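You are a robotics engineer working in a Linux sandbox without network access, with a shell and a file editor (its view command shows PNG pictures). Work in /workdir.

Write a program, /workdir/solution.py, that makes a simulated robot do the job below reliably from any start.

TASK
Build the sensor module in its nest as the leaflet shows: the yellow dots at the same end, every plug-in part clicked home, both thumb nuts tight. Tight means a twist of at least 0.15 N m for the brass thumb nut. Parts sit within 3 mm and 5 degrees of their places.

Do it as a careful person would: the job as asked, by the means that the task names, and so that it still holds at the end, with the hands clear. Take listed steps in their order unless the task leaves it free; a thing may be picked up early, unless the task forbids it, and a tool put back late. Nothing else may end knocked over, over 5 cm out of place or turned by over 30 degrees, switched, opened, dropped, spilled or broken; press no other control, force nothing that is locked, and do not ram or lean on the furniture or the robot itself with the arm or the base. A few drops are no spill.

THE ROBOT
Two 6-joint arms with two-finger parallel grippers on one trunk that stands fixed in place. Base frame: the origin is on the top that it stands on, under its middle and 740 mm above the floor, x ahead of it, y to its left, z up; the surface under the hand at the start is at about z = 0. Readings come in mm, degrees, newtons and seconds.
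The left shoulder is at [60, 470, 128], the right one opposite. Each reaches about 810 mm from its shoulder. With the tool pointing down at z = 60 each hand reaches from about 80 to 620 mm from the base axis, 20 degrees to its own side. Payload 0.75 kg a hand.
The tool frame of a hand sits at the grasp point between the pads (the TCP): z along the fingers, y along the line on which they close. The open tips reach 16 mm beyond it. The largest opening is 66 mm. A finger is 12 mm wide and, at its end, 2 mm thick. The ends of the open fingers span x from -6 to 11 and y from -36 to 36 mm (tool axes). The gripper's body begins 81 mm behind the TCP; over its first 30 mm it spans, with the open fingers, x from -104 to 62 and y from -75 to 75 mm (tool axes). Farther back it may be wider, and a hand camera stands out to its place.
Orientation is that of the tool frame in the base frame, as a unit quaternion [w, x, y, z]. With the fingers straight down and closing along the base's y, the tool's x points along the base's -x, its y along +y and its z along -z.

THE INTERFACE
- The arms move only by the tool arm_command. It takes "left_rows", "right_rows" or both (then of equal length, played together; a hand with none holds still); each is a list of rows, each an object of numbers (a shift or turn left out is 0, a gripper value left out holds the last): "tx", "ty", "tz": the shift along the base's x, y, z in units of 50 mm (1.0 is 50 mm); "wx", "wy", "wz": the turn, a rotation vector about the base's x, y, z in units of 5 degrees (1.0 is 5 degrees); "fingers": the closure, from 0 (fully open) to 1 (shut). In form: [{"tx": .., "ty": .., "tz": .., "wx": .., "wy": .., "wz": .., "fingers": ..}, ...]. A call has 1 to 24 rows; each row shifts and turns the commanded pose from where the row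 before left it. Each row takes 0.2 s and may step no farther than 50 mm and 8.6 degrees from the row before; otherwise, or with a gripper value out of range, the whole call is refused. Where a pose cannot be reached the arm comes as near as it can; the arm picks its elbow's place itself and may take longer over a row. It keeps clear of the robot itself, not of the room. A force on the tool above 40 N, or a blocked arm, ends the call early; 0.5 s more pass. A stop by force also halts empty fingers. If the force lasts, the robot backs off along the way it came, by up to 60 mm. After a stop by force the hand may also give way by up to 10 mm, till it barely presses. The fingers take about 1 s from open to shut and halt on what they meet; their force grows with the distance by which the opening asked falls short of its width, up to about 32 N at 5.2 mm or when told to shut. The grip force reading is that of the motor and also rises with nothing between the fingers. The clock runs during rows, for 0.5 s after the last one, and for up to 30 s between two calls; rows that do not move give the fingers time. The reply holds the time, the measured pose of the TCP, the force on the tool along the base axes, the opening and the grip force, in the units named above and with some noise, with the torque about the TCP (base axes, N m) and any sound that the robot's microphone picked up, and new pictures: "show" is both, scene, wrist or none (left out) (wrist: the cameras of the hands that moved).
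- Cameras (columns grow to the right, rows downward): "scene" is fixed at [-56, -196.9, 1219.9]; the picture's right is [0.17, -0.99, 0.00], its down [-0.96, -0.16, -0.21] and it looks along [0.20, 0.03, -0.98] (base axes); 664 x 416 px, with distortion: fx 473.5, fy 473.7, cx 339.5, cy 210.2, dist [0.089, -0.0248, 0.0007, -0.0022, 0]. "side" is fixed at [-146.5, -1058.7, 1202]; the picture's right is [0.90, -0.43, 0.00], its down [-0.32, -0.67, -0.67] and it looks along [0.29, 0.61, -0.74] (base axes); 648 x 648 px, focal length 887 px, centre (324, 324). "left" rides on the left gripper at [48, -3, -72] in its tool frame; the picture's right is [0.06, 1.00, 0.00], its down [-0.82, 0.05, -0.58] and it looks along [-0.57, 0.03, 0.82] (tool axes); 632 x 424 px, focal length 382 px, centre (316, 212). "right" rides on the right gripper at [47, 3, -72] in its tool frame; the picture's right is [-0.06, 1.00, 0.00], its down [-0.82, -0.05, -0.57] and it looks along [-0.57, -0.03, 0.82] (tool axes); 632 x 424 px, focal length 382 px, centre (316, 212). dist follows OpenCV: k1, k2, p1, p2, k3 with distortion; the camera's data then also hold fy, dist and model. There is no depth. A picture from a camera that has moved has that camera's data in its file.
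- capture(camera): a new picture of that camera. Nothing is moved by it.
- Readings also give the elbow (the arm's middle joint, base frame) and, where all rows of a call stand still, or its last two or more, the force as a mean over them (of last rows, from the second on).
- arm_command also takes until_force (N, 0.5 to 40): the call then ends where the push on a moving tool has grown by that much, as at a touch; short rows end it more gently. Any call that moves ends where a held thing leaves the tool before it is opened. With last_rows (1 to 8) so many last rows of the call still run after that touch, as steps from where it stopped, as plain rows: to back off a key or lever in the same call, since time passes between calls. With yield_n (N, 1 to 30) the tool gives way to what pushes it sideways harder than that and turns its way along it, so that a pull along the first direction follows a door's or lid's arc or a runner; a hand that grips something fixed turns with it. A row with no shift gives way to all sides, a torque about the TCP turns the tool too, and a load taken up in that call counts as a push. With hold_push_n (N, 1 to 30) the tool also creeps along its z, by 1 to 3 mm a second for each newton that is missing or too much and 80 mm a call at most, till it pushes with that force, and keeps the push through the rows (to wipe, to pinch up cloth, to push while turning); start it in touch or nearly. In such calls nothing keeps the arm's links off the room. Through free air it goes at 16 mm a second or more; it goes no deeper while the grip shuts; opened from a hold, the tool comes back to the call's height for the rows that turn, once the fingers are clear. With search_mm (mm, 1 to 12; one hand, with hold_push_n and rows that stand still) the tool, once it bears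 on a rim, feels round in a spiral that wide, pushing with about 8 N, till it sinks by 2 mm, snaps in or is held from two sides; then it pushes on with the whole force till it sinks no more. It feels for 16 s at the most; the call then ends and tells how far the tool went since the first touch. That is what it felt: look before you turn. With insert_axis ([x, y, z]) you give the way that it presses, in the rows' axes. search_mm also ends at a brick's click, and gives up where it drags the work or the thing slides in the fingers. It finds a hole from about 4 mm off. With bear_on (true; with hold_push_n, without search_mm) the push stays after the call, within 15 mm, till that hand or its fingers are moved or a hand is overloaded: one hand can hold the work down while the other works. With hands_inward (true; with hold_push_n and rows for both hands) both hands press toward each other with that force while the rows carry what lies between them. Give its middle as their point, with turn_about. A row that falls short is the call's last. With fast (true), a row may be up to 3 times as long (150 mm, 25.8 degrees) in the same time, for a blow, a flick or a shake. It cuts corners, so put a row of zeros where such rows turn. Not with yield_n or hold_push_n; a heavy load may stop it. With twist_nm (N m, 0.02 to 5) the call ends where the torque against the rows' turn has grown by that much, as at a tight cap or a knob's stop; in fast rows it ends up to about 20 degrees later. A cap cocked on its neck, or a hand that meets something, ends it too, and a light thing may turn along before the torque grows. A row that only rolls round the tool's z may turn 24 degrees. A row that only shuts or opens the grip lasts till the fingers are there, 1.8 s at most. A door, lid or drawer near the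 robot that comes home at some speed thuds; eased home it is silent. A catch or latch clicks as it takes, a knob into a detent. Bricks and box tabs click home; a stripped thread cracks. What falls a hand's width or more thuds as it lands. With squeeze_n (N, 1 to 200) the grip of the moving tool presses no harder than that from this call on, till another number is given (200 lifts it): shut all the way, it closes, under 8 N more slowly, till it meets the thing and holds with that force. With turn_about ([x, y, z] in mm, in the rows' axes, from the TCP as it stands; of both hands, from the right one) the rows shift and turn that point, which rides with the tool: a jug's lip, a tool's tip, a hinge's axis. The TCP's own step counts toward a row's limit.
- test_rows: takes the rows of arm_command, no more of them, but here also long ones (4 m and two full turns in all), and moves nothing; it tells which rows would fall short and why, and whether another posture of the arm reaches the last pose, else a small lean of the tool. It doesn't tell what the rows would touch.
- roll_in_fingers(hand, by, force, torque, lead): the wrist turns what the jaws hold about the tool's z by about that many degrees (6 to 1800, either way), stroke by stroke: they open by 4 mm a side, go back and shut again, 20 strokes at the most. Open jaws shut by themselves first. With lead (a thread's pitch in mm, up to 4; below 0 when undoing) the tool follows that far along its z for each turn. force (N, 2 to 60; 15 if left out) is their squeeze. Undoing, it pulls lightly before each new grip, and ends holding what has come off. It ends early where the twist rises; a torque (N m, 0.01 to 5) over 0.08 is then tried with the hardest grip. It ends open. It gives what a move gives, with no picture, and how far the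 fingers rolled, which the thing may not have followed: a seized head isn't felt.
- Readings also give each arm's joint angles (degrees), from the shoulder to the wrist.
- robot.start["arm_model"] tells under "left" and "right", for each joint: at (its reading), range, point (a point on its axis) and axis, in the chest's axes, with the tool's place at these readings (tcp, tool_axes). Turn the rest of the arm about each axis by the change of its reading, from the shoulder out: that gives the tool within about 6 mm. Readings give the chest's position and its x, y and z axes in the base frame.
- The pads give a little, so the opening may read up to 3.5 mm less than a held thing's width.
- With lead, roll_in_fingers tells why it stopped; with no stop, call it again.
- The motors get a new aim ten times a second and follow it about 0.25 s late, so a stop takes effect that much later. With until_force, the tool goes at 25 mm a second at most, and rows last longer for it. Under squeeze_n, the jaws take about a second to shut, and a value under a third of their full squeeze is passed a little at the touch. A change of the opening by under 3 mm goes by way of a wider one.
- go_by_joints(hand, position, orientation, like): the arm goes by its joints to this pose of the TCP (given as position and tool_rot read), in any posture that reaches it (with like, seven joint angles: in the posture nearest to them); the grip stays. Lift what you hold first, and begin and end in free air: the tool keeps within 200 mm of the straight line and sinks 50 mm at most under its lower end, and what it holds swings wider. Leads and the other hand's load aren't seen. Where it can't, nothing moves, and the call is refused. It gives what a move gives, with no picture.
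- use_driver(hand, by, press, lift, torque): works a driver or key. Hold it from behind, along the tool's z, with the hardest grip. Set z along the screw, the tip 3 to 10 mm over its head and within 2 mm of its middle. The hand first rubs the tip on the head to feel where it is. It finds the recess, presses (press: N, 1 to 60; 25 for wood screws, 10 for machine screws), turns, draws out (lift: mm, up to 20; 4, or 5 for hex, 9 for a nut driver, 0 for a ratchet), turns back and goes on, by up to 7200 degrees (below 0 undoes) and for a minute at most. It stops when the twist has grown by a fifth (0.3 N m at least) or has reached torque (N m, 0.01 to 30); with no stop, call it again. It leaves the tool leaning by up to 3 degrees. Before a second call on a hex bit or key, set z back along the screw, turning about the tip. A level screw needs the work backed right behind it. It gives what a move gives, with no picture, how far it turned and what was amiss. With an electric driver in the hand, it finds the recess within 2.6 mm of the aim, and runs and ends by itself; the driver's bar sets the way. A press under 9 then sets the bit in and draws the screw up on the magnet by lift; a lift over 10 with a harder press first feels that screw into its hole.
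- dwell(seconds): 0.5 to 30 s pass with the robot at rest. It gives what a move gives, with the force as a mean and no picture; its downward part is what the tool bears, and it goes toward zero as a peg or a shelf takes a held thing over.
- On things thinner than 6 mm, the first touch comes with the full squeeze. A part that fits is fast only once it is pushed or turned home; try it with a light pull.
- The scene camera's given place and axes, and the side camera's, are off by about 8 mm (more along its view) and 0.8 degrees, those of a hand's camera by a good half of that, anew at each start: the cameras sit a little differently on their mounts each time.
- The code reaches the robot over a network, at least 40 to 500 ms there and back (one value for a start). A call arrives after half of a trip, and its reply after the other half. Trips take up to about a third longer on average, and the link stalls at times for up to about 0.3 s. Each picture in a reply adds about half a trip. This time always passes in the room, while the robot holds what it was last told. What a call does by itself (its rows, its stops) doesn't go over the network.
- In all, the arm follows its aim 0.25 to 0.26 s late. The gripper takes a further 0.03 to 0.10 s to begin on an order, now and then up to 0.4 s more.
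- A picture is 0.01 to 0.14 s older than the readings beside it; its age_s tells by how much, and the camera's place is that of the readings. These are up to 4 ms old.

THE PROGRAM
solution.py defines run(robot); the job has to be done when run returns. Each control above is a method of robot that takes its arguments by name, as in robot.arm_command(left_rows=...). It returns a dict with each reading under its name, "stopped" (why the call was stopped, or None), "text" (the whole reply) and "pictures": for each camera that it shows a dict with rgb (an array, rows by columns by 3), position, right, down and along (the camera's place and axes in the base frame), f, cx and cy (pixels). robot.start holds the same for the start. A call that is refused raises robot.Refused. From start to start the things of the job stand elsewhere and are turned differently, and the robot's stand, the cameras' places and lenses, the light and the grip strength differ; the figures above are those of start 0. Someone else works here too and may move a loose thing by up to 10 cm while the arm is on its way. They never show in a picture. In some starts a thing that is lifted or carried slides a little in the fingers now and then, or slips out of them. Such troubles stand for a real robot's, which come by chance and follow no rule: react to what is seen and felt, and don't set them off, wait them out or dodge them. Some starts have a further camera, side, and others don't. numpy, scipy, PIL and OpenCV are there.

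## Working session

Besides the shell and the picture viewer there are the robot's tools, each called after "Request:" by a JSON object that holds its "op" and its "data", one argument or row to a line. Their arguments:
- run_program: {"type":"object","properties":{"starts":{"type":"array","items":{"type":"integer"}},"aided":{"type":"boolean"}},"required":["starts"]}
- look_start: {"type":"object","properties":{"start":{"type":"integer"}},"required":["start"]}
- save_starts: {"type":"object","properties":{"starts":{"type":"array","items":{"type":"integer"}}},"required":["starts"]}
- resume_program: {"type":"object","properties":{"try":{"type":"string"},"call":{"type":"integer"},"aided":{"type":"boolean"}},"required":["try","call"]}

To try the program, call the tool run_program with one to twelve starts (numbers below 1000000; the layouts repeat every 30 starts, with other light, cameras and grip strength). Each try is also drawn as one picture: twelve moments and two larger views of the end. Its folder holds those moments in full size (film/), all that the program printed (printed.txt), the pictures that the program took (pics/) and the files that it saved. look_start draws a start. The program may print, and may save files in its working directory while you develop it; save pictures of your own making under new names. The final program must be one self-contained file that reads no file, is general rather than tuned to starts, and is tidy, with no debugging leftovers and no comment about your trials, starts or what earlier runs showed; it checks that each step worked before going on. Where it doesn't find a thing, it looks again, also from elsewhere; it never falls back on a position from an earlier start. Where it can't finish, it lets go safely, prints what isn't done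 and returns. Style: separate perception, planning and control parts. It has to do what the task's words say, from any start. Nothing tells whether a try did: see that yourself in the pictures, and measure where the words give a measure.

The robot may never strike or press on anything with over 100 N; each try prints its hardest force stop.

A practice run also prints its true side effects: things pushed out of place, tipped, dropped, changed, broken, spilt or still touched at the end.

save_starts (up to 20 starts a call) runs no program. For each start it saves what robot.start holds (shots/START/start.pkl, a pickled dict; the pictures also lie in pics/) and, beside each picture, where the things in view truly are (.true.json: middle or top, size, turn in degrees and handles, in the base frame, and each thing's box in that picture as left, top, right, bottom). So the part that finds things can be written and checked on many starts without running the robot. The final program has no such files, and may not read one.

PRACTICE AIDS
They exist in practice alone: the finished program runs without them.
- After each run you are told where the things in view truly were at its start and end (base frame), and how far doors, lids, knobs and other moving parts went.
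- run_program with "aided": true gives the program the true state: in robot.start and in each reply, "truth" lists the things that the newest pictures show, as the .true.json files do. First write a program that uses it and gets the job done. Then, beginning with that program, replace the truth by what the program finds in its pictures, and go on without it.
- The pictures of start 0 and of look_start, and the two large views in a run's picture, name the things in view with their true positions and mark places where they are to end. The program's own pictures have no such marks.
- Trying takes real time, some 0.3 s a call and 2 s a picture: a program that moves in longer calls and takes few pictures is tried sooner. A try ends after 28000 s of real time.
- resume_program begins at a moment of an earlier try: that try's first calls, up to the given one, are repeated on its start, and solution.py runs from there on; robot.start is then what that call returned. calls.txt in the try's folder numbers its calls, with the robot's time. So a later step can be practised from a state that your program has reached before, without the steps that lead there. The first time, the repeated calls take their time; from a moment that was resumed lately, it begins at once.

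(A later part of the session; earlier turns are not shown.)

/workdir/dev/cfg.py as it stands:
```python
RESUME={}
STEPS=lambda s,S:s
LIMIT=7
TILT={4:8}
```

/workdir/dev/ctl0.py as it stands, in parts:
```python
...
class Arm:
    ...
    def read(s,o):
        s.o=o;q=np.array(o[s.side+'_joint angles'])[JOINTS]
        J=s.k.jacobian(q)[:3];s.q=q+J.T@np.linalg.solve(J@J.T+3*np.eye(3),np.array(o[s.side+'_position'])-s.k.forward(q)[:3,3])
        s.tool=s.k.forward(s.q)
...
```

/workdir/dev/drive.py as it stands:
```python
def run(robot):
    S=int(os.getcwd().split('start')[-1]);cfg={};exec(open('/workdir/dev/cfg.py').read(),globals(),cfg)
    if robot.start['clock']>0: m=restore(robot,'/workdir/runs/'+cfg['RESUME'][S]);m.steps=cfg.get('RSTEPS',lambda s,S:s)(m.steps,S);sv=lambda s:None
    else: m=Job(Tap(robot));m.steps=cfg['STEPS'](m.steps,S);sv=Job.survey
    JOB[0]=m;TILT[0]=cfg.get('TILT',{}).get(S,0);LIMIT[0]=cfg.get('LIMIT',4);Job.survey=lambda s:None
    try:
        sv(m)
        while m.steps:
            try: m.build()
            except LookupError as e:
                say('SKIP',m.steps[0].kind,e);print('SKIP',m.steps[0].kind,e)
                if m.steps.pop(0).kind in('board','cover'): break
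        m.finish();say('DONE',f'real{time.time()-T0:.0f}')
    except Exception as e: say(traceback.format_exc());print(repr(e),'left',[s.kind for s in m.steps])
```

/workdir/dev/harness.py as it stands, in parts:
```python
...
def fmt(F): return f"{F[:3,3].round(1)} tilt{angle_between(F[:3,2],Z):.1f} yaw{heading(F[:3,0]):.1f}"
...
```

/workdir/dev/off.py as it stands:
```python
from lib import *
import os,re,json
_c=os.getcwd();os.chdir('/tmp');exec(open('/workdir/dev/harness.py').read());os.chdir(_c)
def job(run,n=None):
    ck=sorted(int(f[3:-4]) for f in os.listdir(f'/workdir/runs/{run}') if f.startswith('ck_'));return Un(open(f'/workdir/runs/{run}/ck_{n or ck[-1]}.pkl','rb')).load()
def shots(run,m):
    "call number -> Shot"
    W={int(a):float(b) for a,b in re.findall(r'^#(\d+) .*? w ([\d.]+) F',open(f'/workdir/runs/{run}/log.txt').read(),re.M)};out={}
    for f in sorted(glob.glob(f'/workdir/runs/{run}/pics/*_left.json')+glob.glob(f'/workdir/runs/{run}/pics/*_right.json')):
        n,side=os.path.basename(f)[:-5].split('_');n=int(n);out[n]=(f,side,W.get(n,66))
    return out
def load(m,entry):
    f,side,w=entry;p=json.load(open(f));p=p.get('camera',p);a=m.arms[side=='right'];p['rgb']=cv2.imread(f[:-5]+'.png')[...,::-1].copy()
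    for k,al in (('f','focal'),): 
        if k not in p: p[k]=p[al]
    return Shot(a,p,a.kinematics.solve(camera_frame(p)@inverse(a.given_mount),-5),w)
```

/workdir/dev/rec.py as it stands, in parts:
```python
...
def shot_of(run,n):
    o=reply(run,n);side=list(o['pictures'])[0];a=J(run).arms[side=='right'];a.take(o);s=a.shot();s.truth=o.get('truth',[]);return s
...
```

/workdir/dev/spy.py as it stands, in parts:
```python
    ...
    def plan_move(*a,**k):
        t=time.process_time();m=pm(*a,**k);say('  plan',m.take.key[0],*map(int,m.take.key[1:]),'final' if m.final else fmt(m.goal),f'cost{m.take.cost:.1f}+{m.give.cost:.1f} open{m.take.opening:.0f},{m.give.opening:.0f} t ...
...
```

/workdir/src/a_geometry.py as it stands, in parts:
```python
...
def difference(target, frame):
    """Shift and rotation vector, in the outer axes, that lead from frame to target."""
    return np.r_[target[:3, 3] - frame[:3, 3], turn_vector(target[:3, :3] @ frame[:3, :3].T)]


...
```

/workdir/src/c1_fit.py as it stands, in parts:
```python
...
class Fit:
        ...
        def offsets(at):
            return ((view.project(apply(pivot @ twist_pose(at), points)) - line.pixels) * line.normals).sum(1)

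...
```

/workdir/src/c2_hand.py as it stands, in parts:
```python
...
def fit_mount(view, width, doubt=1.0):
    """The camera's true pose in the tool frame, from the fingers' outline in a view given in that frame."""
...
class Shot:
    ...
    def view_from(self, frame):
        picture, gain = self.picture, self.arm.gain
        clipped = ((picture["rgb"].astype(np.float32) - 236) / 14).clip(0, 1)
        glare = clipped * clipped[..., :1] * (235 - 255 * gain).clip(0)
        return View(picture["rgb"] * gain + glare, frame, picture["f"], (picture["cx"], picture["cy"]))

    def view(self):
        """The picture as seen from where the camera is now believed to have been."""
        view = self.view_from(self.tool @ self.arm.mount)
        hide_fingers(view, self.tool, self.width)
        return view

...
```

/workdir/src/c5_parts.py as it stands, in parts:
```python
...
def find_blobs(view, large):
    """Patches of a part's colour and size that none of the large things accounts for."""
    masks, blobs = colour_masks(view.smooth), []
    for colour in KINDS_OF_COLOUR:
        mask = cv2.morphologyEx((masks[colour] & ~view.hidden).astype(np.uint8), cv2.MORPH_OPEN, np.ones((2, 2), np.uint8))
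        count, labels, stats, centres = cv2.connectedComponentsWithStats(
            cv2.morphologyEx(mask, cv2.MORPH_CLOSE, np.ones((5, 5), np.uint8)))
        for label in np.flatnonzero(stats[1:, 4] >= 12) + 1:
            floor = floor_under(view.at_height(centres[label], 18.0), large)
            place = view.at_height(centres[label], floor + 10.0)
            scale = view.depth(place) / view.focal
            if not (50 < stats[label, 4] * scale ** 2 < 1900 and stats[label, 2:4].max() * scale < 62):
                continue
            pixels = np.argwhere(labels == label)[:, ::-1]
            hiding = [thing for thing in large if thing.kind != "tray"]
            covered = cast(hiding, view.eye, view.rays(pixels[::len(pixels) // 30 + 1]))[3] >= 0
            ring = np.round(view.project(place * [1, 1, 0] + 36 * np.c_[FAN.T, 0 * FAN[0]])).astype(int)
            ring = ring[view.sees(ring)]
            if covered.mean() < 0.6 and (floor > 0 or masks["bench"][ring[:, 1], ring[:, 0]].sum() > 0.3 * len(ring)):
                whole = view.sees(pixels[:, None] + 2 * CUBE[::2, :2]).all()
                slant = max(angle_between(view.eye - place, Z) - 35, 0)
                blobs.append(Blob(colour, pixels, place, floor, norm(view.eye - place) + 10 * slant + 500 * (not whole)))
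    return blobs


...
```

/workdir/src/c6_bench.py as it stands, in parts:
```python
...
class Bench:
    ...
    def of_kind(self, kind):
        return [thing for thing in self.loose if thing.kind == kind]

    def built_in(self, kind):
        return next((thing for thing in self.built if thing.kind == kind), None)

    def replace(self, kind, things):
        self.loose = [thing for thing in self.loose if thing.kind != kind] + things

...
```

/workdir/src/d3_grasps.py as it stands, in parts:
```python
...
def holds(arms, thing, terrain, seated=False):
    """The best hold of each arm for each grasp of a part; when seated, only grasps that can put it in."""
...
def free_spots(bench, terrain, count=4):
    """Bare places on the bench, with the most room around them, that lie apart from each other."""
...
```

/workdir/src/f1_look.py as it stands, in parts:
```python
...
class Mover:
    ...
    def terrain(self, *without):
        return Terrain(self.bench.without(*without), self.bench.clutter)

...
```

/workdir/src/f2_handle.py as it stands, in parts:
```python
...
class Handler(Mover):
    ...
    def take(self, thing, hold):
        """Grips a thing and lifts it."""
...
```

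```bash
cd /workdir && python3 - <<'P'
def sub(f,a,b,n=1):
    s=open(f).read(); assert s.count(a)>=1,(f,a); open(f,'w').write(s.replace(a,b,n))
sub('src/c5_parts.py','''            hiding = [thing for thing in large if thing.kind != "tray"]
''','''            if colour == "white" and np.percentile(view.smooth[pixels[:, 1], pixels[:, 0], 0], 90) < 128:
                continue
            hiding = [thing for thing in large if thing.kind != "tray"]
''')
P
printf 'RESUME={}\nSTEPS=lambda s,S:s\nLIMIT=7\n' > dev/cfg.py
cd dev && cat > t51.py <<'P'
from rec import *
m=job('025_start9');b=m.bench.of_kind('board')[0];T=m.terrain(b)
mv=m.plan if 0 else None
tk=holds(m.arms,b,T);seat=m.steps[0];g=m.bench.built_in('housing').frame@seat.frame
x=plan_move(m.arms,'board',tk,g,T,free_spots(m.bench,T));print(x.take.key,x.take.cost,x.give.cost,x.final)
P
python3 t51.py; cd ..; cp -r src bak/src07; ./mk.sh dev/harness.py dev/spy.py dev/drive.py
```

```text
('right', 1, np.int64(10)) 1.0338252774434737 1.802533117934112 True
```

Request:
{"op": "run_program", "data": {
  "starts": [15,16,17,18,19,21,22,28,23],
  "aided": true
}}

```text
start 15: the program ran to its end; ended at 1170 s after 473 calls; force stops 0; side effects: none; picture: runs/027_start15/film.png
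truly, at the start (base frame, mm): circuit board middle [207.0, -520.0, 17.0], turned -121.0 degrees; clear cover middle [458.0, -472.0, 28.0], turned -54.0 degrees; spacer middle [183.0, 250.0, 7.0], turned 11.0 degrees; spacer middle [105.0, -25.0, 7.0], turned 133.0 degrees; spacer middle [153.0, 183.0, 7.0], turned 41.0 degrees; spacer middle [83.0, 310.0, 7.0], turned 60.0 degrees; terminal plug middle [349.0, 239.0, 15.0], turned 138.0 degrees; blade fuse middle [396.0, 216.0, 13.0], turned 135.0 degrees; blade fuse middle [419.0, 285.0, 13.0], turned 121.0 degrees; relay middle [382.0, 137.0, 24.0], turned 60.0 degrees; red sensor card middle [260.0, 164.0, 25.0], turned -91.0 degrees; blue sensor card middle [322.0, 313.0, 25.0], turned -91.0 degrees; yellow sensor card middle [261.0, 264.0, 25.0], turned -91.0 degrees; terminal plug middle [311.0, 104.0, 12.0], turned -131.0 degrees; brass thumb nut middle [421.0, 323.0, 16.0], turned -112.0 degrees; brass thumb nut middle [361.0, 72.0, 8.0], turned -50.0 degrees
truly, at the end (base frame, mm): circuit board middle [269.0, -101.0, 47.0], turned -90.0 degrees; clear cover middle [269.0, -101.0, 55.0], turned 90.0 degrees; spacer middle [255.0, -184.0, 35.0], turned -78.0 degrees; spacer middle [285.0, -184.0, 35.0], turned 64.0 degrees; spacer middle [285.0, -18.0, 35.0], turned -129.0 degrees; spacer middle [255.0, -18.0, 35.0], turned 157.0 degrees; terminal plug middle [269.0, -35.0, 57.0], turned -90.0 degrees; blade fuse middle [269.0, -73.0, 58.0], turned -90.0 degrees; blade fuse middle [269.0, -54.0, 58.0], turned -90.0 degrees; relay middle [269.0, -92.0, 61.0], turned 89.0 degrees; red sensor card middle [269.0, -111.0, 61.0], turned 89.0 degrees; blue sensor card middle [269.0, -130.0, 61.0], turned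 89.0 degrees; yellow sensor card middle [269.0, -149.0, 61.0], turned 89.0 degrees; terminal plug middle [269.0, -168.0, 57.0], turned -90.0 degrees; brass thumb nut middle [269.0, -233.0, 41.0], turned -111.0 degrees; brass thumb nut middle [270.0, 31.0, 41.0], turned 105.0 degrees

start 16: the program ran to its end; ended at 239 s after 95 calls; force stops 0; side effects: none; picture: runs/027_start16/film.png
truly, at the start (base frame, mm): circuit board middle [67.0, -265.0, 12.0], turned 173.0 degrees; clear cover middle [449.0, -338.0, 28.0], turned 176.0 degrees; spacer middle [106.0, 149.0, 7.0], turned 70.0 degrees; spacer middle [514.0, 318.0, 7.0], turned -44.0 degrees; spacer middle [178.0, 152.0, 7.0], turned -95.0 degrees; spacer middle [395.0, 157.0, 7.0], turned 84.0 degrees; terminal plug middle [295.0, 401.0, 20.0], turned 117.0 degrees; blade fuse middle [359.0, 354.0, 10.0], turned -173.0 degrees; blade fuse middle [104.0, 62.0, 5.0], turned 44.0 degrees; relay middle [364.0, 49.0, 16.0], turned -69.0 degrees; red sensor card middle [180.0, 258.0, 25.0], turned -83.0 degrees; blue sensor card middle [221.0, 414.0, 25.0], turned -83.0 degrees; yellow sensor card middle [168.0, 358.0, 25.0], turned -83.0 degrees; terminal plug middle [311.0, 349.0, 20.0], turned -49.0 degrees; brass thumb nut middle [505.0, 271.0, 8.0], turned 113.0 degrees; brass thumb nut middle [422.0, 243.0, 8.0], turned 96.0 degrees
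truly, at the end (base frame, mm): circuit board middle [67.0, -265.0, 12.0], turned 173.0 degrees; clear cover middle [449.0, -338.0, 28.0], turned 176.0 degrees; spacer middle [285.0, 84.0, 35.0], turned 9.0 degrees; spacer middle [286.0, -83.0, 35.0], turned 40.0 degrees; spacer middle [255.0, 84.0, 35.0], turned 162.0 degrees; spacer middle [256.0, -82.0, 35.0], turned 103.0 degrees; terminal plug middle [295.0, 401.0, 20.0], turned 117.0 degrees; blade fuse middle [359.0, 354.0, 10.0], turned -173.0 degrees; blade fuse middle [104.0, 62.0, 5.0], turned 44.0 degrees; relay middle [364.0, 49.0, 16.0], turned -69.0 degrees; red sensor card middle [180.0, 258.0, 25.0], turned -83.0 degrees; blue sensor card middle [221.0, 414.0, 25.0], turned -83.0 degrees; yellow sensor card middle [168.0, 358.0, 25.0], turned -83.0 degrees; terminal plug middle [311.0, 349.0, 20.0], turned -49.0 degrees; brass thumb nut middle [505.0, 271.0, 8.0], turned 113.0 degrees; brass thumb nut middle [422.0, 243.0, 8.0], turned 96.0 degrees
board: no grasp brings the board to its place
board: no grasp brings the board to its place
board: no grasp brings the board to its place
SKIP board skip

start 17: the program ran to its end; ended at 357 s after 142 calls; force stops 0; side effects: none; picture: runs/027_start17/film.png
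truly, at the start (base frame, mm): circuit board middle [78.0, -281.0, 15.0], turned -24.0 degrees; clear cover middle [390.0, -314.0, 28.0], turned -90.0 degrees; spacer middle [392.0, -61.0, 7.0], turned 89.0 degrees; spacer middle [367.0, 271.0, 15.0], turned -70.0 degrees; spacer middle [142.0, -167.0, 7.0], turned 119.0 degrees; spacer middle [223.0, 172.0, 15.0], turned -22.0 degrees; terminal plug middle [347.0, 416.0, 12.0], turned 17.0 degrees; blade fuse middle [354.0, -74.0, 5.0], turned 107.0 degrees; blade fuse middle [179.0, 222.0, 7.0], turned 2.0 degrees; relay middle [446.0, 67.0, 16.0], turned -62.0 degrees; red sensor card middle [215.0, 141.0, 25.0], turned -92.0 degrees; blue sensor card middle [281.0, 288.0, 25.0], turned -92.0 degrees; yellow sensor card middle [219.0, 240.0, 25.0], turned -92.0 degrees; terminal plug middle [277.0, 188.0, 21.0], turned -92.0 degrees; brass thumb nut middle [463.0, 257.0, 8.0], turned 118.0 degrees; brass thumb nut middle [353.0, 126.0, 16.0], turned 90.0 degrees
truly, at the end (base frame, mm): circuit board middle [78.0, -281.0, 15.0], turned -24.0 degrees; clear cover middle [390.0, -314.0, 28.0], turned -90.0 degrees; spacer middle [392.0, -61.0, 7.0], turned 89.0 degrees; spacer middle [254.0, -18.0, 35.0], turned 165.0 degrees; spacer middle [313.0, -13.0, 12.0], turned -88.0 degrees; spacer middle [109.0, -82.0, 7.0], turned -69.0 degrees; terminal plug middle [347.0, 416.0, 12.0], turned 17.0 degrees; blade fuse middle [354.0, -74.0, 5.0], turned 107.0 degrees; blade fuse middle [179.0, 222.0, 7.0], turned 2.0 degrees; relay middle [446.0, 67.0, 16.0], turned -62.0 degrees; red sensor card middle [215.0, 141.0, 25.0], turned -92.0 degrees; blue sensor card middle [281.0, 288.0, 25.0], turned -92.0 degrees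; yellow sensor card middle [219.0, 240.0, 25.0], turned -92.0 degrees; terminal plug middle [277.0, 188.0, 21.0], turned -92.0 degrees; brass thumb nut middle [463.0, 257.0, 8.0], turned 118.0 degrees; brass thumb nut middle [353.0, 126.0, 16.0], turned 90.0 degrees
spacer: the spacer isn't where it was seen
spacer: the spacer isn't where it was seen
spacer: the spacer doesn't sit right
spacer: the spacer isn't where it was seen
SKIP spacer skip
spacer: the spacer isn't where it was seen
spacer: the place of the spacer isn't seen
spacer: the place of the spacer isn't seen
SKIP spacer skip
spacer: the spacer isn't where it was seen
RuntimeError('too many setbacks') left ['spacer', 'board', 'red card', 'blue card', 'yellow card', 'relay', 'fuse', 'fuse', 'plug', 'plug', 'cover', 'nut', 'nut']

start 18: the program ran to its end; ended at 1130 s after 435 calls; force stops 0; side effects: none; picture: runs/027_start18/film.png
truly, at the start (base frame, mm): circuit board middle [236.0, -441.0, 15.0], turned -113.0 degrees; clear cover middle [459.0, -518.0, 28.0], turned 74.0 degrees; spacer middle [178.0, 219.0, 7.0], turned 62.0 degrees; spacer middle [403.0, 294.0, 15.0], turned 168.0 degrees; spacer middle [427.0, 45.0, 7.0], turned 76.0 degrees; spacer middle [413.0, -104.0, 7.0], turned -67.0 degrees; terminal plug middle [325.0, 229.0, 20.0], turned 36.0 degrees; blade fuse middle [415.0, 143.0, 13.0], turned -157.0 degrees; blade fuse middle [108.0, -27.0, 5.0], turned 42.0 degrees; relay middle [507.0, 312.0, 16.0], turned -41.0 degrees; red sensor card middle [241.0, 145.0, 25.0], turned -90.0 degrees; blue sensor card middle [301.0, 295.0, 25.0], turned -90.0 degrees; yellow sensor card middle [241.0, 245.0, 25.0], turned -90.0 degrees; terminal plug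 middle [377.0, 76.0, 14.0], turned -11.0 degrees; brass thumb nut middle [560.0, 206.0, 8.0], turned -180.0 degrees; brass thumb nut middle [467.0, 183.0, 8.0], turned -115.0 degrees
truly, at the end (base frame, mm): circuit board middle [270.0, -100.0, 47.0], turned -90.0 degrees; clear cover middle [272.0, -100.0, 55.0], turned -90.0 degrees; spacer middle [256.0, -17.0, 35.0], turned -9.0 degrees; spacer middle [286.0, -17.0, 35.0], turned 47.0 degrees; spacer middle [255.0, -182.0, 35.0], turned 126.0 degrees; spacer middle [285.0, -182.0, 35.0], turned 127.0 degrees; terminal plug middle [270.0, -166.0, 57.0], turned -90.0 degrees; blade fuse middle [271.0, -52.0, 58.0], turned -90.0 degrees; blade fuse middle [270.0, -71.0, 58.0], turned -90.0 degrees; relay middle [271.0, -90.0, 61.0], turned 90.0 degrees; red sensor card middle [270.0, -109.0, 61.0], turned -90.0 degrees; blue sensor card middle [270.0, -128.0, 61.0], turned 89.0 degrees; yellow sensor card middle [271.0, -147.0, 61.0], turned 90.0 degrees; terminal plug middle [271.0, -33.0, 57.0], turned -90.0 degrees; brass thumb nut middle [271.0, -231.0, 41.0], turned -149.0 degrees; brass thumb nut middle [271.0, 33.0, 41.0], turned 36.0 degrees

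start 19: the program ran to its end; ended at 1184 s after 419 calls; force stops 0; side effects: none; picture: runs/027_start19/film.png
truly, at the start (base frame, mm): circuit board middle [195.0, -278.0, 10.0], turned 44.0 degrees; clear cover middle [424.0, -334.0, 28.0], turned -97.0 degrees; spacer middle [395.0, 101.0, 7.0], turned 18.0 degrees; spacer middle [183.0, 83.0, 7.0], turned -51.0 degrees; spacer middle [391.0, 150.0, 7.0], turned -68.0 degrees; spacer middle [89.0, 291.0, 7.0], turned -46.0 degrees; terminal plug middle [300.0, 355.0, 21.0], turned -90.0 degrees; blade fuse middle [337.0, 496.0, 5.0], turned 173.0 degrees; blade fuse middle [465.0, 496.0, 5.0], turned -130.0 degrees; relay middle [226.0, 477.0, 16.0], turned 138.0 degrees; red sensor card middle [240.0, 255.0, 25.0], turned -90.0 degrees; blue sensor card middle [300.0, 405.0, 25.0], turned -90.0 degrees; yellow sensor card middle [240.0, 355.0, 25.0], turned -90.0 degrees; terminal plug middle [324.0, 265.0, 20.0], turned -114.0 degrees; brass thumb nut middle [348.0, 448.0, 11.0], turned 163.0 degrees; brass thumb nut middle [506.0, 302.0, 8.0], turned 122.0 degrees
truly, at the end (base frame, mm): circuit board middle [269.0, -1.0, 47.0], turned -90.0 degrees; clear cover middle [268.0, -1.0, 56.0], turned 90.0 degrees; spacer middle [254.0, -83.0, 35.0], turned 96.0 degrees; spacer middle [255.0, 82.0, 35.0], turned 176.0 degrees; spacer middle [284.0, -84.0, 35.0], turned 16.0 degrees; spacer middle [284.0, 82.0, 35.0], turned -58.0 degrees; terminal plug middle [269.0, -67.0, 57.0], turned 90.0 degrees; blade fuse middle [268.0, 28.0, 58.0], turned -90.0 degrees; blade fuse middle [269.0, 47.0, 58.0], turned -90.0 degrees; relay middle [269.0, 9.0, 61.0], turned -90.0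 degrees; red sensor card middle [268.0, -10.0, 62.0], turned 90.0 degrees; blue sensor card middle [269.0, -29.0, 61.0], turned -91.0 degrees; yellow sensor card middle [269.0, -48.0, 61.0], turned 89.0 degrees; terminal plug middle [269.0, 66.0, 57.0], turned 90.0 degrees; brass thumb nut middle [270.0, 132.0, 41.0], turned 138.0 degrees; brass thumb nut middle [269.0, -132.0, 41.0], turned -73.0 degrees
spacer: the spacer doesn't sit right
spacer: no grasp brings the spacer to its place
nut: the nut has shifted too far in the fingers

start 21: the program ran to its end; ended at 742 s after 338 calls; force stops 0; side effects: none; picture: runs/027_start21/film.png
truly, at the start (base frame, mm): circuit board middle [173.0, -326.0, 7.0], turned 170.0 degrees; clear cover middle [400.0, -236.0, 28.0], turned -76.0 degrees; spacer middle [103.0, 316.0, 7.0], turned -108.0 degrees; spacer middle [350.0, 488.0, 7.0], turned 86.0 degrees; spacer middle [103.0, 39.0, 7.0], turned 95.0 degrees; spacer middle [274.0, 240.0, 15.0], turned -175.0 degrees; terminal plug middle [190.0, 351.0, 12.0], turned -93.0 degrees; blade fuse middle [322.0, 451.0, 7.0], turned -79.0 degrees; blade fuse middle [517.0, 308.0, 5.0], turned -109.0 degrees; relay middle [343.0, 298.0, 24.0], turned 78.0 degrees; red sensor card middle [240.0, 255.0, 25.0], turned -90.0 degrees; blue sensor card middle [300.0, 405.0, 25.0], turned -90.0 degrees; yellow sensor card middle [240.0, 355.0, 25.0], turned -90.0 degrees; terminal plug middle [190.0, 219.0, 12.0], turned -116.0 degrees; brass thumb nut middle [403.0, 415.0, 16.0], turned 105.0 degrees; brass thumb nut middle [388.0, 238.0, 16.0], turned -153.0 degrees
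truly, at the end (base frame, mm): circuit board middle [265.0, 12.0, 45.0], turned -95.0 degrees; clear cover middle [400.0, -236.0, 28.0], turned -76.0 degrees; spacer middle [255.0, -83.0, 35.0], turned 30.0 degrees; spacer middle [285.0, -83.0, 35.0], turned -89.0 degrees; spacer middle [285.0, 83.0, 35.0], turned 37.0 degrees; spacer middle [255.0, 82.0, 35.0], turned 90.0 degrees; terminal plug middle [108.0, 90.0, 12.0], turned 1.0 degrees; blade fuse middle [110.0, -83.0, 5.0], turned 60.0 degrees; blade fuse middle [432.0, 550.0, 5.0], turned 121.0 degrees; relay middle [266.0, 19.0, 60.0], turned 85.0 degrees; red sensor card middle [264.0, 0.0, 59.0], turned 84.0 degrees; blue sensor card middle [263.0, -18.0, 55.0], turned -96.0 degrees; yellow sensor card middle [261.0, -37.0, 53.0], turned 84.0 degrees; terminal plug middle [190.0, 219.0, 12.0], turned -116.0 degrees; brass thumb nut middle [401.0, 416.0, 16.0], turned 105.0 degrees; brass thumb nut middle [384.0, 240.0, 16.0], turned -153.0 degrees
fuse: the place of the fuse isn't seen
fuse: the place of the fuse isn't seen
fuse: the place of the fuse isn't seen
SKIP fuse skip
fuse: the place of the fuse isn't seen
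fuse: the place of the fuse isn't seen
fuse: the place of the fuse isn't seen
SKIP fuse skip
plug: the place of the plug isn't seen
plug: the place of the plug isn't seen
RuntimeError('too many setbacks') left ['plug', 'plug', 'cover', 'nut', 'nut']

start 22: the program ran to its end; ended at 1237 s after 465 calls; force stops 0; side effects: none; picture: runs/027_start22/film.png
truly, at the start (base frame, mm): circuit board middle [303.0, -369.0, 12.0], turned -87.0 degrees; clear cover middle [386.0, -552.0, 28.0], turned 94.0 degrees; spacer middle [262.0, 127.0, 7.0], turned 153.0 degrees; spacer middle [52.0, 216.0, 7.0], turned 69.0 degrees; spacer middle [287.0, 173.0, 15.0], turned -93.0 degrees; spacer middle [365.0, 361.0, 15.0], turned -158.0 degrees; terminal plug middle [257.0, 269.0, 20.0], turned -37.0 degrees; blade fuse middle [382.0, 100.0, 5.0], turned -90.0 degrees; blade fuse middle [101.0, 318.0, 5.0], turned -149.0 degrees; relay middle [501.0, 222.0, 16.0], turned 108.0 degrees; red sensor card middle [215.0, 193.0, 25.0], turned -90.0 degrees; blue sensor card middle [276.0, 343.0, 25.0], turned -90.0 degrees; yellow sensor card middle [215.0, 293.0, 25.0], turned -90.0 degrees; terminal plug middle [319.0, 123.0, 14.0], turned -168.0 degrees; brass thumb nut middle [333.0, 215.0, 16.0], turned -131.0 degrees; brass thumb nut middle [489.0, 156.0, 8.0], turned -22.0 degrees
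truly, at the end (base frame, mm): circuit board middle [270.0, -100.0, 47.0], turned -90.0 degrees; clear cover middle [271.0, -100.0, 55.0], turned -90.0 degrees; spacer middle [286.0, -182.0, 35.0], turned -22.0 degrees; spacer middle [256.0, -16.0, 35.0], turned -55.0 degrees; spacer middle [256.0, -182.0, 35.0], turned 160.0 degrees; spacer middle [286.0, -16.0, 35.0], turned 86.0 degrees; terminal plug middle [271.0, -33.0, 57.0], turned 90.0 degrees; blade fuse middle [270.0, -52.0, 58.0], turned -90.0 degrees; blade fuse middle [271.0, -71.0, 58.0], turned -90.0 degrees; relay middle [271.0, -90.0, 61.0], turned 90.0 degrees; red sensor card middle [270.0, -109.0, 61.0], turned 90.0 degrees; blue sensor card middle [270.0, -128.0, 61.0], turned 90.0 degrees; yellow sensor card middle [270.0, -147.0, 61.0], turned 90.0 degrees; terminal plug middle [271.0, -166.0, 57.0], turned 90.0 degrees; brass thumb nut middle [271.0, 33.0, 41.0], turned 26.0 degrees; brass thumb nut middle [271.0, -231.0, 41.0], turned 29.0 degrees
nut: the right arm stopped: stopped in row 22 (right hand): the held thing left the tool; the commanded pose is now the measured one
nut: the right arm stopped: stopped in row 21 (right hand): the held thing left the tool; the commanded pose is now the measured one

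start 28: the program ran to its end; ended at 920 s after 394 calls; force stops 1, the hardest at 40 N; side effects: none; picture: runs/027_start28/film.png
truly, at the start (base frame, mm): circuit board middle [279.0, -353.0, 17.0], turned -2.0 degrees; clear cover middle [451.0, -507.0, 28.0], turned 86.0 degrees; spacer middle [410.0, 74.0, 7.0], turned 175.0 degrees; spacer middle [409.0, 280.0, 15.0], turned -13.0 degrees; spacer middle [178.0, 2.0, 7.0], turned 170.0 degrees; spacer middle [432.0, -73.0, 7.0], turned -49.0 degrees; terminal plug middle [244.0, 381.0, 12.0], turned 123.0 degrees; blade fuse middle [139.0, 176.0, 5.0], turned 77.0 degrees; blade fuse middle [361.0, -135.0, 5.0], turned 109.0 degrees; relay middle [440.0, 6.0, 16.0], turned 112.0 degrees; red sensor card middle [240.0, 155.0, 25.0], turned -90.0 degrees; blue sensor card middle [300.0, 305.0, 25.0], turned -90.0 degrees; yellow sensor card middle [240.0, 255.0, 25.0], turned -90.0 degrees; terminal plug middle [82.0, 129.0, 12.0], turned -30.0 degrees; brass thumb nut middle [409.0, 239.0, 16.0], turned -36.0 degrees; brass thumb nut middle [396.0, 185.0, 16.0], turned -90.0 degrees
truly, at the end (base frame, mm): circuit board middle [142.0, -84.0, 5.0], turned -133.0 degrees; clear cover middle [451.0, -507.0, 28.0], turned 86.0 degrees; spacer middle [284.0, -18.0, 35.0], turned 94.0 degrees; spacer middle [45.0, -36.0, 7.0], turned -62.0 degrees; spacer middle [254.0, -18.0, 35.0], turned 103.0 degrees; spacer middle [254.0, -184.0, 35.0], turned -89.0 degrees; terminal plug middle [244.0, 381.0, 12.0], turned 123.0 degrees; blade fuse middle [437.0, 468.0, 5.0], turned 120.0 degrees; blade fuse middle [378.0, -30.0, 5.0], turned 60.0 degrees; relay middle [151.0, 84.0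, 16.0], turned 0.0 degrees; red sensor card middle [135.0, -90.0, 20.0], turned 48.0 degrees; blue sensor card middle [123.0, -104.0, 18.0], turned 47.0 degrees; yellow sensor card middle [79.0, -106.0, 4.0], turned -43.0 degrees; terminal plug middle [82.0, 129.0, 12.0], turned -30.0 degrees; brass thumb nut middle [408.0, 241.0, 16.0], turned -37.0 degrees; brass thumb nut middle [394.0, 187.0, 16.0], turned -91.0 degrees
spacer: the spacer isn't where it was seen
SKIP spacer no spacer is to be seen
board: the right arm stopped: stopped in row 1 (right hand): the force on the tool passed its limit at 40 N (the readings are from after the stop); the commanded pose is now the measured one
yellow card: the place of the yellow card isn't seen
SKIP yellow card no yellow card is to be seen
relay: the place of the relay isn't seen
relay: the place of the relay isn't seen
relay: the place of the relay isn't seen
SKIP relay skip
fuse: the place of the fuse isn't seen
fuse: the place of the fuse isn't seen
RuntimeError('too many setbacks') left ['fuse', 'fuse', 'plug', 'plug', 'cover', 'nut', 'nut']

start 23: the program ran to its end; ended at 1076 s after 410 calls; force stops 0; side effects: none; picture: runs/027_start23/film.png
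truly, at the start (base frame, mm): circuit board middle [141.0, -271.0, 5.0], turned 138.0 degrees; clear cover middle [497.0, -274.0, 28.0], turned 172.0 degrees; spacer middle [51.0, 150.0, 7.0], turned -140.0 degrees; spacer middle [161.0, 350.0, 7.0], turned 148.0 degrees; spacer middle [400.0, -24.0, 7.0], turned -42.0 degrees; spacer middle [376.0, 28.0, 7.0], turned -45.0 degrees; terminal plug middle [314.0, 471.0, 14.0], turned 1.0 degrees; blade fuse middle [360.0, 136.0, 5.0], turned -13.0 degrees; blade fuse middle [392.0, 412.0, 13.0], turned 0.0 degrees; relay middle [124.0, 229.0, 16.0], turned 27.0 degrees; red sensor card middle [240.0, 255.0, 25.0], turned -90.0 degrees; blue sensor card middle [300.0, 405.0, 25.0], turned -90.0 degrees; yellow sensor card middle [240.0, 355.0, 25.0], turned -90.0 degrees; terminal plug middle [291.0, 285.0, 20.0], turned 171.0 degrees; brass thumb nut middle [265.0, 489.0, 8.0], turned 88.0 degrees; brass thumb nut middle [572.0, 334.0, 8.0], turned -159.0 degrees
truly, at the end (base frame, mm): circuit board middle [271.0, 1.0, 47.0], turned -90.0 degrees; clear cover middle [270.0, 0.0, 55.0], turned -90.0 degrees; spacer middle [285.0, -82.0, 35.0], turned 18.0 degrees; spacer middle [256.0, -82.0, 35.0], turned -96.0 degrees; spacer middle [286.0, 83.0, 35.0], turned 70.0 degrees; spacer middle [256.0, 83.0, 35.0], turned 74.0 degrees; terminal plug middle [271.0, 68.0, 57.0], turned 90.0 degrees; blade fuse middle [270.0, 49.0, 58.0], turned -90.0 degrees; blade fuse middle [271.0, 30.0, 58.0], turned -90.0 degrees; relay middle [271.0, 11.0, 61.0], turned -90.0 degrees; red sensor card middle [271.0, -8.0, 63.0], turned 89.0 degrees; blue sensor card middle [271.0, -27.0, 61.0], turned -90.0 degrees; yellow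 sensor card middle [271.0, -46.0, 61.0], turned 90.0 degrees; terminal plug middle [271.0, -65.0, 57.0], turned -90.0 degrees; brass thumb nut middle [271.0, 133.0, 41.0], turned -48.0 degrees; brass thumb nut middle [271.0, -131.0, 41.0], turned 79.0 degrees
```

```bash
cd /workdir; grep -v "^     miss" runs/027_start17/log.txt | sed -n '28,200p' | cut -c1-190 | grep -v "^#.* r2 " | head -130
```

```text
#28 t70.8 arm_co l r23  [212.8 -25.3 212.6] w 66.0 F [-4. 17. -6.]  
CHECKPOINT 28 spacer
===== spacer t71 cpu17 real114 rss374
#29 t82.9 arm_co l r7  [365.  -40.2 141.7] w 66.0 F [ 1. -1.  4.]  
  inspected spacer ('[388.2 -72.4   0. ] tilt0.0 yaw-0.0', 0.08) was [399. -74.   7.] v001_inspect_spacer.jpg
  TRUE [392.0, -61.0, 7.0] tilt 0 yaw 89.0 [0.0, 14.0]
  plan right 0 0 final cost0.0+2.5 open26,26 tilt0,0 cpu0.2
#30 t89.0 arm_co l r21  [265.6 579.3 301.9] w 66.0 F [10.  4.  6.]  
#31 t94.6 arm_co r r24  [396.5 -92.5 141.7] w 25.9 F [-15. -16.  -5.]  
#32 t96.3 arm_co r r5  [383.2 -66.7  49.5] w 25.9 F [3. 4. 5.]  
  fit refit spacer sup0.07 n82 [ 0.9  3.3  0.  -0.   0.   0. ] v002_refit_spacer.jpg
SETBACK the spacer isn't where it was seen
#33 t98.0 arm_co r r1  [382.7 -66.4  49.2] w 34.0 F [2. 2. 0.]  
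#34 t103.6 arm_co r r24  [ 362.9 -522.3  288.6] w 34.0 F [14. -1.  7.]  
#35 t105.3 arm_co r r5  [ 282.6 -575.4  312.5] w 34.0 F [12. -5.  8.]  
#36 t108.4 arm_co l r12  [355.5 309.3 159.8] w 66.0 F [2. 1. 7.]  
  fit inspect tray sup0.56 n386 [ 1.2 -1.1  1.  -0.  -0.1  0.2] v003_inspect_tray.jpg
  inspected spacer ('[375.4 258.9   8. ] tilt0.1 yaw0.0', 0.07) was [375. 260.  15.] v004_inspect_spacer.jpg
  TRUE [367.0, 271.0, 15.0] tilt 0 yaw -70.0 [8.0, 22.0]
  plan left 0 0 final cost0.0+2.5 open26,26 tilt0,0 cpu0.2
#37 t113.2 arm_co l r15  [374.1 281.1  45.2] w 25.9 F [ 3. -1.  6.]  
  fit refit spacer sup0.75 n90 [ 0.2  0.9  0.9 -0.1  0.1 -0. ] v005_refit_spacer.jpg
#42 t119.0 arm_co l r1  [374.6 280.6  25.2] w 10.8 F [-5.  3.  3.]  
#43 t120.9 arm_co l r5  [372.7 280.3  55.9] w 10.8 F [-1.  1. -9.]  
  follow l0.83
  fit hand spacer sup0.43 n112 [-0.5  0.1 -0.9  0.2  0.4  0. ] v006_hand_spacer.jpg
#44 t126.8 arm_co l r21  [263.8  -8.   76.4] w 10.8 F [ 2. -3.  6.]  
  follow l0.64
  fit sight housing sup0.64 n766 [ 0.2  0.9  1.4  0.2 -0.2  0.1] v007_sight_housing.jpg
#48 t132.5 arm_co l r4  [264.1  -8.4  56.1] w 10.7 F [ 2. -6.  6.]  
  ENTER (0, 0) True [ 0.2 -0.7 12.9]
#49 t133.8 arm_co l r3  [264.5  -8.5  40.8] w 10.7 F [ 3. -3.  7.]  
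#50 t134.8 arm_co l r1  [268.7  -8.   40.9] w 25.1 F [ 4. -4.  8.]  
#51 t136.7 arm_co l r6  [265.9  -8.7  68.1] w 25.6 F [ 0.  1. -9.]  
  fit confirm spacer sup0.33 n81 [-0.5  0.4 -0.1 -0.1 -0.1 -0. ] v008_confirm_spacer.jpg
  TRUE [255.0, -17.0, 35.0] tilt 0 yaw 165.0 [28.0, 42.0]
CHECKPOINT 51 spacer
===== spacer t137 cpu22 real185 rss376
#52 t139.0 arm_co l r7  [386.2   4.9 138.3] w 65.7 F [-16.  22.  -5.]  
  inspected spacer ('[389.7 -74.2  -0. ] tilt0.1 yaw0.0', 0.06) was [388. -72.   7.] v009_inspect_spacer.jpg
  TRUE [392.0, -61.0, 7.0] tilt 0 yaw 89.0 [0.0, 14.0]
  plan right 0 0 final cost0.0+1.0 open26,26 tilt0,0 cpu0.2
#53 t144.5 arm_co l r19  [264.7 578.2 301.5] w 65.7 F [11.  5.  7.]  
#54 t149.4 arm_co r r21  [393.3 -67.3  47.4] w 25.9 F [4. 4. 6.]  
  fit refit spacer sup0.03 n84 [-1.3  3.8 -0.  -0.  -0.  -0. ] v010_refit_spacer.jpg
SETBACK the spacer isn't where it was seen
#55 t150.7 arm_co r r1  [392.5 -68.   44. ] w 34.0 F [ -9. -13.  -1.]  
#56 t154.1 arm_co r r13  [ 107.  -196.   150.5] w 66.0 F [ 3. 13.  4.]  
  inspected spacer ('[ 134.3 -174.3    0. ] tilt0.0 yaw0.0', 0.09) was [ 135. -170.    7.] v011_inspect_spacer.jpg
  TRUE [142.0, -167.0, 7.0] tilt 0 yaw 119.0 [0.0, 14.0]
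  plan right 0 180 final cost0.0+1.9 open26,19 tilt0,0 cpu0.2
#57 t156.7 arm_co r r6  [ 136.  -161.3   49.4] w 25.9 F [2. 3. 5.]  
  fit refit spacer sup0.58 n83 [ 1.3 -1.3  0.6 -0.3  0.2 -0. ] v012_refit_spacer.jpg
#62 t162.3 arm_co r r1  [ 137.3 -163.7   24.2] w 10.9 F [-1. -6.  3.]  
#63 t164.1 arm_co r r5  [ 137.  -165.4   53.9] w 10.9 F [ -2.   0. -11.]  
  follow l0.90
  fit hand spacer sup0.03 n105 [-0.1  0.  -0.1 -0.   0.  -0. ] v013_hand_spacer.jpg
#64 t170.6 arm_co r r24  [281.2 -24.  115.4] w 10.9 F [1. 4. 5.]  
  follow l0.76
  fit sight housing sup0.36 n748 [6.1 5.9 0.9 1.1 0.  0.1] v014_sight_housing.jpg
#69 t177.6 arm_co r r4  [287.9 -16.6  73.5] w 10.9 F [ 5. 12. 17.]  
#70 t182.3 arm_co r r20  [289.2 -16.2  73.3] w 10.9 F [ 7. 12. 17.]  
  ENTER (0, 0) False [ 2.1  1.8 19.4]
#71 t184.4 arm_co r r7  [288.8 -16.7  87.7] w 10.9 F [-2. -2. -8.]  
  follow l0.80
  fit sight housing sup0.41 n664 [ 6.3  4.8 -1.2  0.6 -0.2  0.1] v015_sight_housing.jpg
#75 t190.2 arm_co r r4  [288.5 -16.7  73.5] w 10.9 F [ 5. 10. 18.]  
#76 t194.9 arm_co r r20  [290.8 -16.8  67.3] w 10.9 F [2. 1. 5.]  
  ENTER (0, 0) True [ 3.5  2.1 15.5]
#77 t196.2 arm_co r r3  [291.7 -15.   66.5] w 10.9 F [ 4.  8. 23.]  
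#78 t197.4 arm_co r r3  [295.9 -13.9  56.6] w 10.9 F [2. 3. 7.]  
#79 t198.7 arm_co r r3  [298.  -13.6  52.1] w 10.9 F [3. 4. 7.]  
#80 t200.2 arm_co r r1  [301.9 -14.   51.9] w 18.3 F [4. 7. 0.]  
#81 t202.1 arm_co r r6  [300.4 -14.8  80.7] w 19.1 F [ 5.  7. -5.]  
  fit confirm spacer sup0.05 n24 [ 1.2 -0.5 -0.  -0.  -0.  -0. ] v016_confirm_spacer.jpg
  TRUE [313.0, -13.0, 12.0] tilt 90 yaw -88.0 [4.0, 20.0]
SETBACK the spacer doesn't sit right
#82 t203.3 arm_co r r1  [300.6 -14.5  81.4] w 27.0 F [ 2.  1. -6.]  
#83 t205.9 arm_co r r9  [272.7  19.  175.7] w 66.0 F [-12. -28. -10.]  
  fit inspect spacer sup0.35 n18 [ 1.8  3.6 -0.9  0.1 -4.7 -0. ] v017_inspect_spacer.jpg
  inspected spacer None was [300. -16.  34.] v018_inspect_spacer.jpg
  TRUE [313.0, -13.0, 12.0] tilt 90 yaw -88.0 [4.0, 20.0]
#84 t210.3 arm_co r r16  [ 249.5 -105.3  292.4] w 66.0 F [ 9. 20. 11.]  
#85 t213.8 arm_co r r12  [183.1 -12.7 286.7] w 66.0 F [ -5. -21. -15.]  
#86 t219.6 arm_co r r23  [ 363.1 -104.1  287.3] w 66.0 F [-15. -17. -14.]  
#87 t221.5 arm_co r r5  [419.2 -80.3 147.6] w 66.0 F [-18. -19.  -6.]  
  inspected spacer ('[389.7 -74.2  -0. ] tilt0.1 yaw0.0', 0.06) was [390. -58.   7.] v019_inspect_spacer.jpg
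  TRUE [392.0, -61.0, 7.0] tilt 0 yaw 89.0 [0.0, 14.0]
  plan right 0 180 final cost0.1+1.9 open26,19 tilt0,0 cpu0.2
#88 t227.2 arm_co r r21  [392.8 -69.6  46.8] w 25.9 F [3. 4. 6.]  
  fit refit spacer sup0.01 n84 [ 0.1 -0.3  0.   0.   0.   0. ] v020_refit_spacer.jpg
SETBACK the spacer isn't where it was seen
#89 t228.4 arm_co r r1  [392.2 -69.4  46.4] w 34.0 F [1. 1. 5.]  
SKIP spacer skip
CHECKPOINT 89 spacer
===== spacer t228 cpu29 real284 rss376
#90 t230.5 arm_co r r7  [348.8 -85.7 150.5] w 66.0 F [15. 19.  4.]  
  inspected spacer ('[384.1 -64.4   0. ] tilt0.0 yaw-0.0', 0.08) was [390. -74.   7.] v021_inspect_spacer.jpg
  TRUE [392.0, -61.0, 7.0] tilt 0 yaw 89.0 [0.0, 14.0]
  plan right 0 0 final cost0.0+2.5 open26,26 tilt0,0 cpu0.1
#91 t236.8 arm_co r r24  [377.8 -60.2  48.9] w 25.9 F [2. 4. 6.]  
  fit refit spacer sup0.00 n82 [-0. -0.  0.  0. -0.  0.] v022_refit_spacer.jpg
SETBACK the spacer isn't where it was seen
#92 t238.0 arm_co r r1  [376.9 -60.7  46.9] w 34.0 F [-0. -0.  4.]  
#93 t243.8 arm_co r r24  [ 373.6 -511.4  285.5] w 34.0 F [15. -2.  9.]  
#94 t245.6 arm_co r r6  [ 281.8 -576.5  311.5] w 34.0 F [12. -6.  9.]  
#95 t249.3 arm_co l r15  [233.7 218.5 160.2] w 65.7 F [ 3. -2.  5.]  
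  fit inspect tray sup0.58 n312 [ 0.6 -0.1  1.  -0.1 -0.1 -0.2] v023_inspect_tray.jpg
  inspected spacer ('[227.3 165.6   8. ] tilt0.1 yaw0.0', 0.07) was [227. 166.  15.] v024_inspect_spacer.jpg
  TRUE [223.0, 172.0, 15.0] tilt 0 yaw -22.0 [8.0, 22.0]
  plan left 0 0 [104. -88.   0.] tilt0.0 yaw0.0 cost1.0+0.0 open26,26 tilt0,0 cpu1.3
#96 t257.2 arm_co l r24  [233.  188.3  48.4] w 25.6 F [ 1. -2.  6.]  
#97 t258.1 arm_co l r1  [232.8 188.6  47.1] w 25.6 F [ 1. -1.  6.]  
  fit refit spacer sup0.79 n87 [-0.6  0.6  0.4  0.  -0.  -0. ] v025_refit_spacer.jpg
#100 t261.9 arm_co l r1  [230.3 188.7  25.2] w 10.7 F [-1.  1.  4.]  
#101 t263.8 arm_co l r5  [230.4 189.6  55.8] w 10.7 F [ -1.   0. -10.]  
  follow l0.83
  fit hand spacer sup0.59 n110 [ 0.1 -0.1 -0.6 -0.1  0.2  0. ] v026_hand_spacer.jpg
#102 t269.0 arm_co l r18  [126.2 -71.6  34.2] w 10.7 F [ 2. -6.  4.]  
  follow l0.70  [-0.5  1.   0. ]
#106 t274.2 arm_co l r1  [124.4 -71.7  12.5] w 25.6 F [-0.  3.  4.]  
#107 t276.1 arm_co l r6  [124.4 -72.3  38.4] w 25.6 F [ 0. -0. -8.]  
  plan right 0 180 final cost0.0+2.6 open26,26 tilt0,0 cpu0.1
#108 t282.3 arm_co l r24  [333.6 538.  294.3] w 25.6 F [14.  2.  7.]  
#109 t283.6 arm_co l r3  [266.3 578.2 300.5] w 25.6 F [11.  6.  7.]  
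#110 t288.4 arm_co r r20  [104.9 -85.2  46.6] w 25.9 F [1. 3. 6.]  
  fit refit spacer sup0.60 n84 [ 3.7  2.3  0.6  0.3  0.2 -0. ] v027_refit_spacer.jpg
#115 t294.1 arm_co r r1  [108.  -80.5  24.5] w 10.5 F [1. 4. 7.]  
#116 t295.9 arm_co r r5  [106.8 -83.   53.8] w 10.5 F [ 1. -1. -9.]  
  follow l0.84
```

```bash
cd /workdir/dev && cat > t52.py <<'P'
from rec import *
import sys
for run in sorted(os.path.basename(d) for p in sys.argv[1:] for d in glob.glob(f'/workdir/runs/{p}*')):
    ck=min(int(f[3:-4]) for f in os.listdir(f'/workdir/runs/{run}') if f.startswith('ck_'));m=job(run,ck)
    print(run,'nest',fmt(m.bench.built[0].frame))
    N=[n for n in sorted(int(f[:-4]) for f in os.listdir(f'/workdir/runs/{run}/shots') if f.endswith('pkl')) if n<=ck]
    for a in m.arms:
        sh=[s for s in (shot_of(run,n) for n in N) if s.arm.side==a.side][:7]
        fits=[fit_mount(s.view_from(a.given_mount),s.width) for s in sh]
        D=np.array([difference(f.frame,a.given_mount) for f in fits])
        print('  ',a.side[0],'off',a.offsets.round(1),'mount',difference(a.mount,a.given_mount).round(1),'sup',np.round([f.support for f in fits],2),'sd',D.std(0)[:3].round(1))
P
python3 t52.py 027
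```

```text
027_start15 nest [ 269.1 -101.     0. ] tilt0.0 yaw-90.5
   l off [ 0.3  0.2  0.1  0.4 -1.3  4.5] mount [-2.4 -3.3  2.  -0.2 -0.1  0.1] sup [0.89 0.87 0.65 0.82 0.82 0.76 0.76] sd [0.  0.  0.1]
   r off [-2.1 -0.3 -0.2  3.5  1.9 -0.3] mount [ 0.   0.3  1.1 -0.   0.  -0.1] sup [0.9  0.88 0.91 0.92 0.9  0.86 0.87] sd [0. 0. 0.]
027_start16 nest [279.2   0.4   0. ] tilt0.0 yaw-90.2
   l off [-1.1 -0.3 -0.2  2.2 -1.5 -3.4] mount [-4.3 -0.7  0.3  0.3 -0.2  0. ] sup [0.67 0.76 0.88 0.83 0.89 0.82 0.73] sd [0. 0. 0.]
   r off [-0.2 -0.  -0.4 -0.2 -1.9  1.4] mount [ 1.1 -4.9  8.3  0.1 -0.   0.2] sup [0.85 0.86 0.89 0.92 0.88 0.82 0.85] sd [0. 0. 0.]
027_start17 nest [ 265.  -107.9    0. ] tilt0.0 yaw-92.0
   l off [ 1.5 -0.5 -0.1  1.2 -3.8 -2.9] mount [ 3.6 -0.6  4.5  0.2  0.2  0.1] sup [0.9  0.88 0.88 0.71 0.84 0.76 0.76] sd [0. 0. 0.]
   r off [-0.5 -0.3  2.2  0.3 -1.8 -1. ] mount [-5.7 -2.3 -8.   0.1 -0.1 -0.1] sup [0.21 0.23 0.29 0.26 0.3  0.3  0.29] sd [3.4 1.5 4.2]
027_start18 nest [ 282.  -100.4    0. ] tilt0.0 yaw-89.8
   l off [-0.5 -0.1 -0.5  0.5 -2.1 -1.7] mount [ 3.  -0.5  6.1  0.3 -0.1 -0.4] sup [0.9  0.88 0.82 0.78 0.86 0.77 0.72] sd [0. 0. 0.]
   r off [ 0.1  0.  -0.2 -0.7 -3.6  1.5] mount [ 1.6  2.2 -2.2 -0.2  0.1  0.1] sup [0.85 0.86 0.9  0.9  0.88 0.87 0.87] sd [0. 0. 0.]
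027_start19 nest [268.7   0.1   0. ] tilt0.0 yaw-90.2
   l off [-0.3  0.1 -0.1  1.   0.3 -3. ] mount [ 3.1 -2.1  1.9 -0.1 -0.1  0.3] sup [0.71 0.77 0.87 0.8  0.83 0.84 0.77] sd [0.  0.  0.1]
   r off [ 0.3 -0.1  0.  -0.  -0.3  0.4] mount [ 1.7 -0.8 -2.2  0.5  0.3 -0.2] sup [0.78 0.84 0.89 0.89 0.81 0.86 0.86] sd [0.  0.1 0. ]
027_start21 nest [266.3  -0.8   0. ] tilt0.0 yaw-90.4
   l off [-0.3  0.1 -0.1  1.   0.6 -2.1] mount [ 8.  -0.3 -4.7  0.1 -0.  -0.1] sup [0.69 0.78 0.83 0.84 0.8  0.85 0.8 ] sd [0. 0. 0.]
   r off [-0.5 -0.  -0.2  0.4  1.4  0.8] mount [ 5.5  1.5 -3.9 -0.2 -0.1  0.4] sup [0.85 0.87 0.9  0.91 0.86 0.85 0.87] sd [0. 0. 0.]
027_start22 nest [ 270.  -101.4    0. ] tilt0.0 yaw-90.2
   l off [ 0.4  0.1 -0.3 -0.7 -0.7  0.8] mount [10.8  2.   2.8 -0.1  0.   0. ] sup [0.9  0.89 0.91 0.8  0.85 0.84 0.78] sd [0. 0. 0.]
   r off [-0.1 -0.3  0.   0.2 -0.4  0.2] mount [ 1.6  2.7 -4.5  0.4 -0.3  0.1] sup [0.87 0.86 0.87 0.86 0.85 0.82 0.82] sd [0. 0. 0.]
027_start23 nest [267.2   2.5   0. ] tilt0.0 yaw-89.5
   l off [-0.4  0.3 -0.   0.   1.4  2.1] mount [-0.4  1.1  1.  -0.2 -0.1 -0.4] sup [0.62 0.77 0.84 0.85 0.8  0.82 0.75] sd [0. 0. 0.]
   r off [-1.3 -0.4 -0.3  4.2  0.3 -0.3] mount [ 2.7  3.4 -1.6 -0.1  0.1 -0. ] sup [0.87 0.87 0.91 0.92 0.88 0.83 0.8 ] sd [0. 0. 0.]
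027_start28 nest [ 270.5 -104.5    0. ] tilt0.0 yaw-90.2
   l off [-0.8 -0.2 -0.3  3.5 -1.1 -0.7] mount [ 4.5 -0.6  2.3 -0.1  0.1 -0.1] sup [0.9  0.89 0.83 0.79 0.89 0.77 0.8 ] sd [0. 0. 0.]
   r off [ 0.9  0.2  0.  -3.6  0.1  3.2] mount [ 1.7 -1.8  2.1 -0.1 -0.2  0.5] sup [0.88 0.86 0.9  0.92 0.88 0.88 0.86] sd [0. 0. 0.]
```

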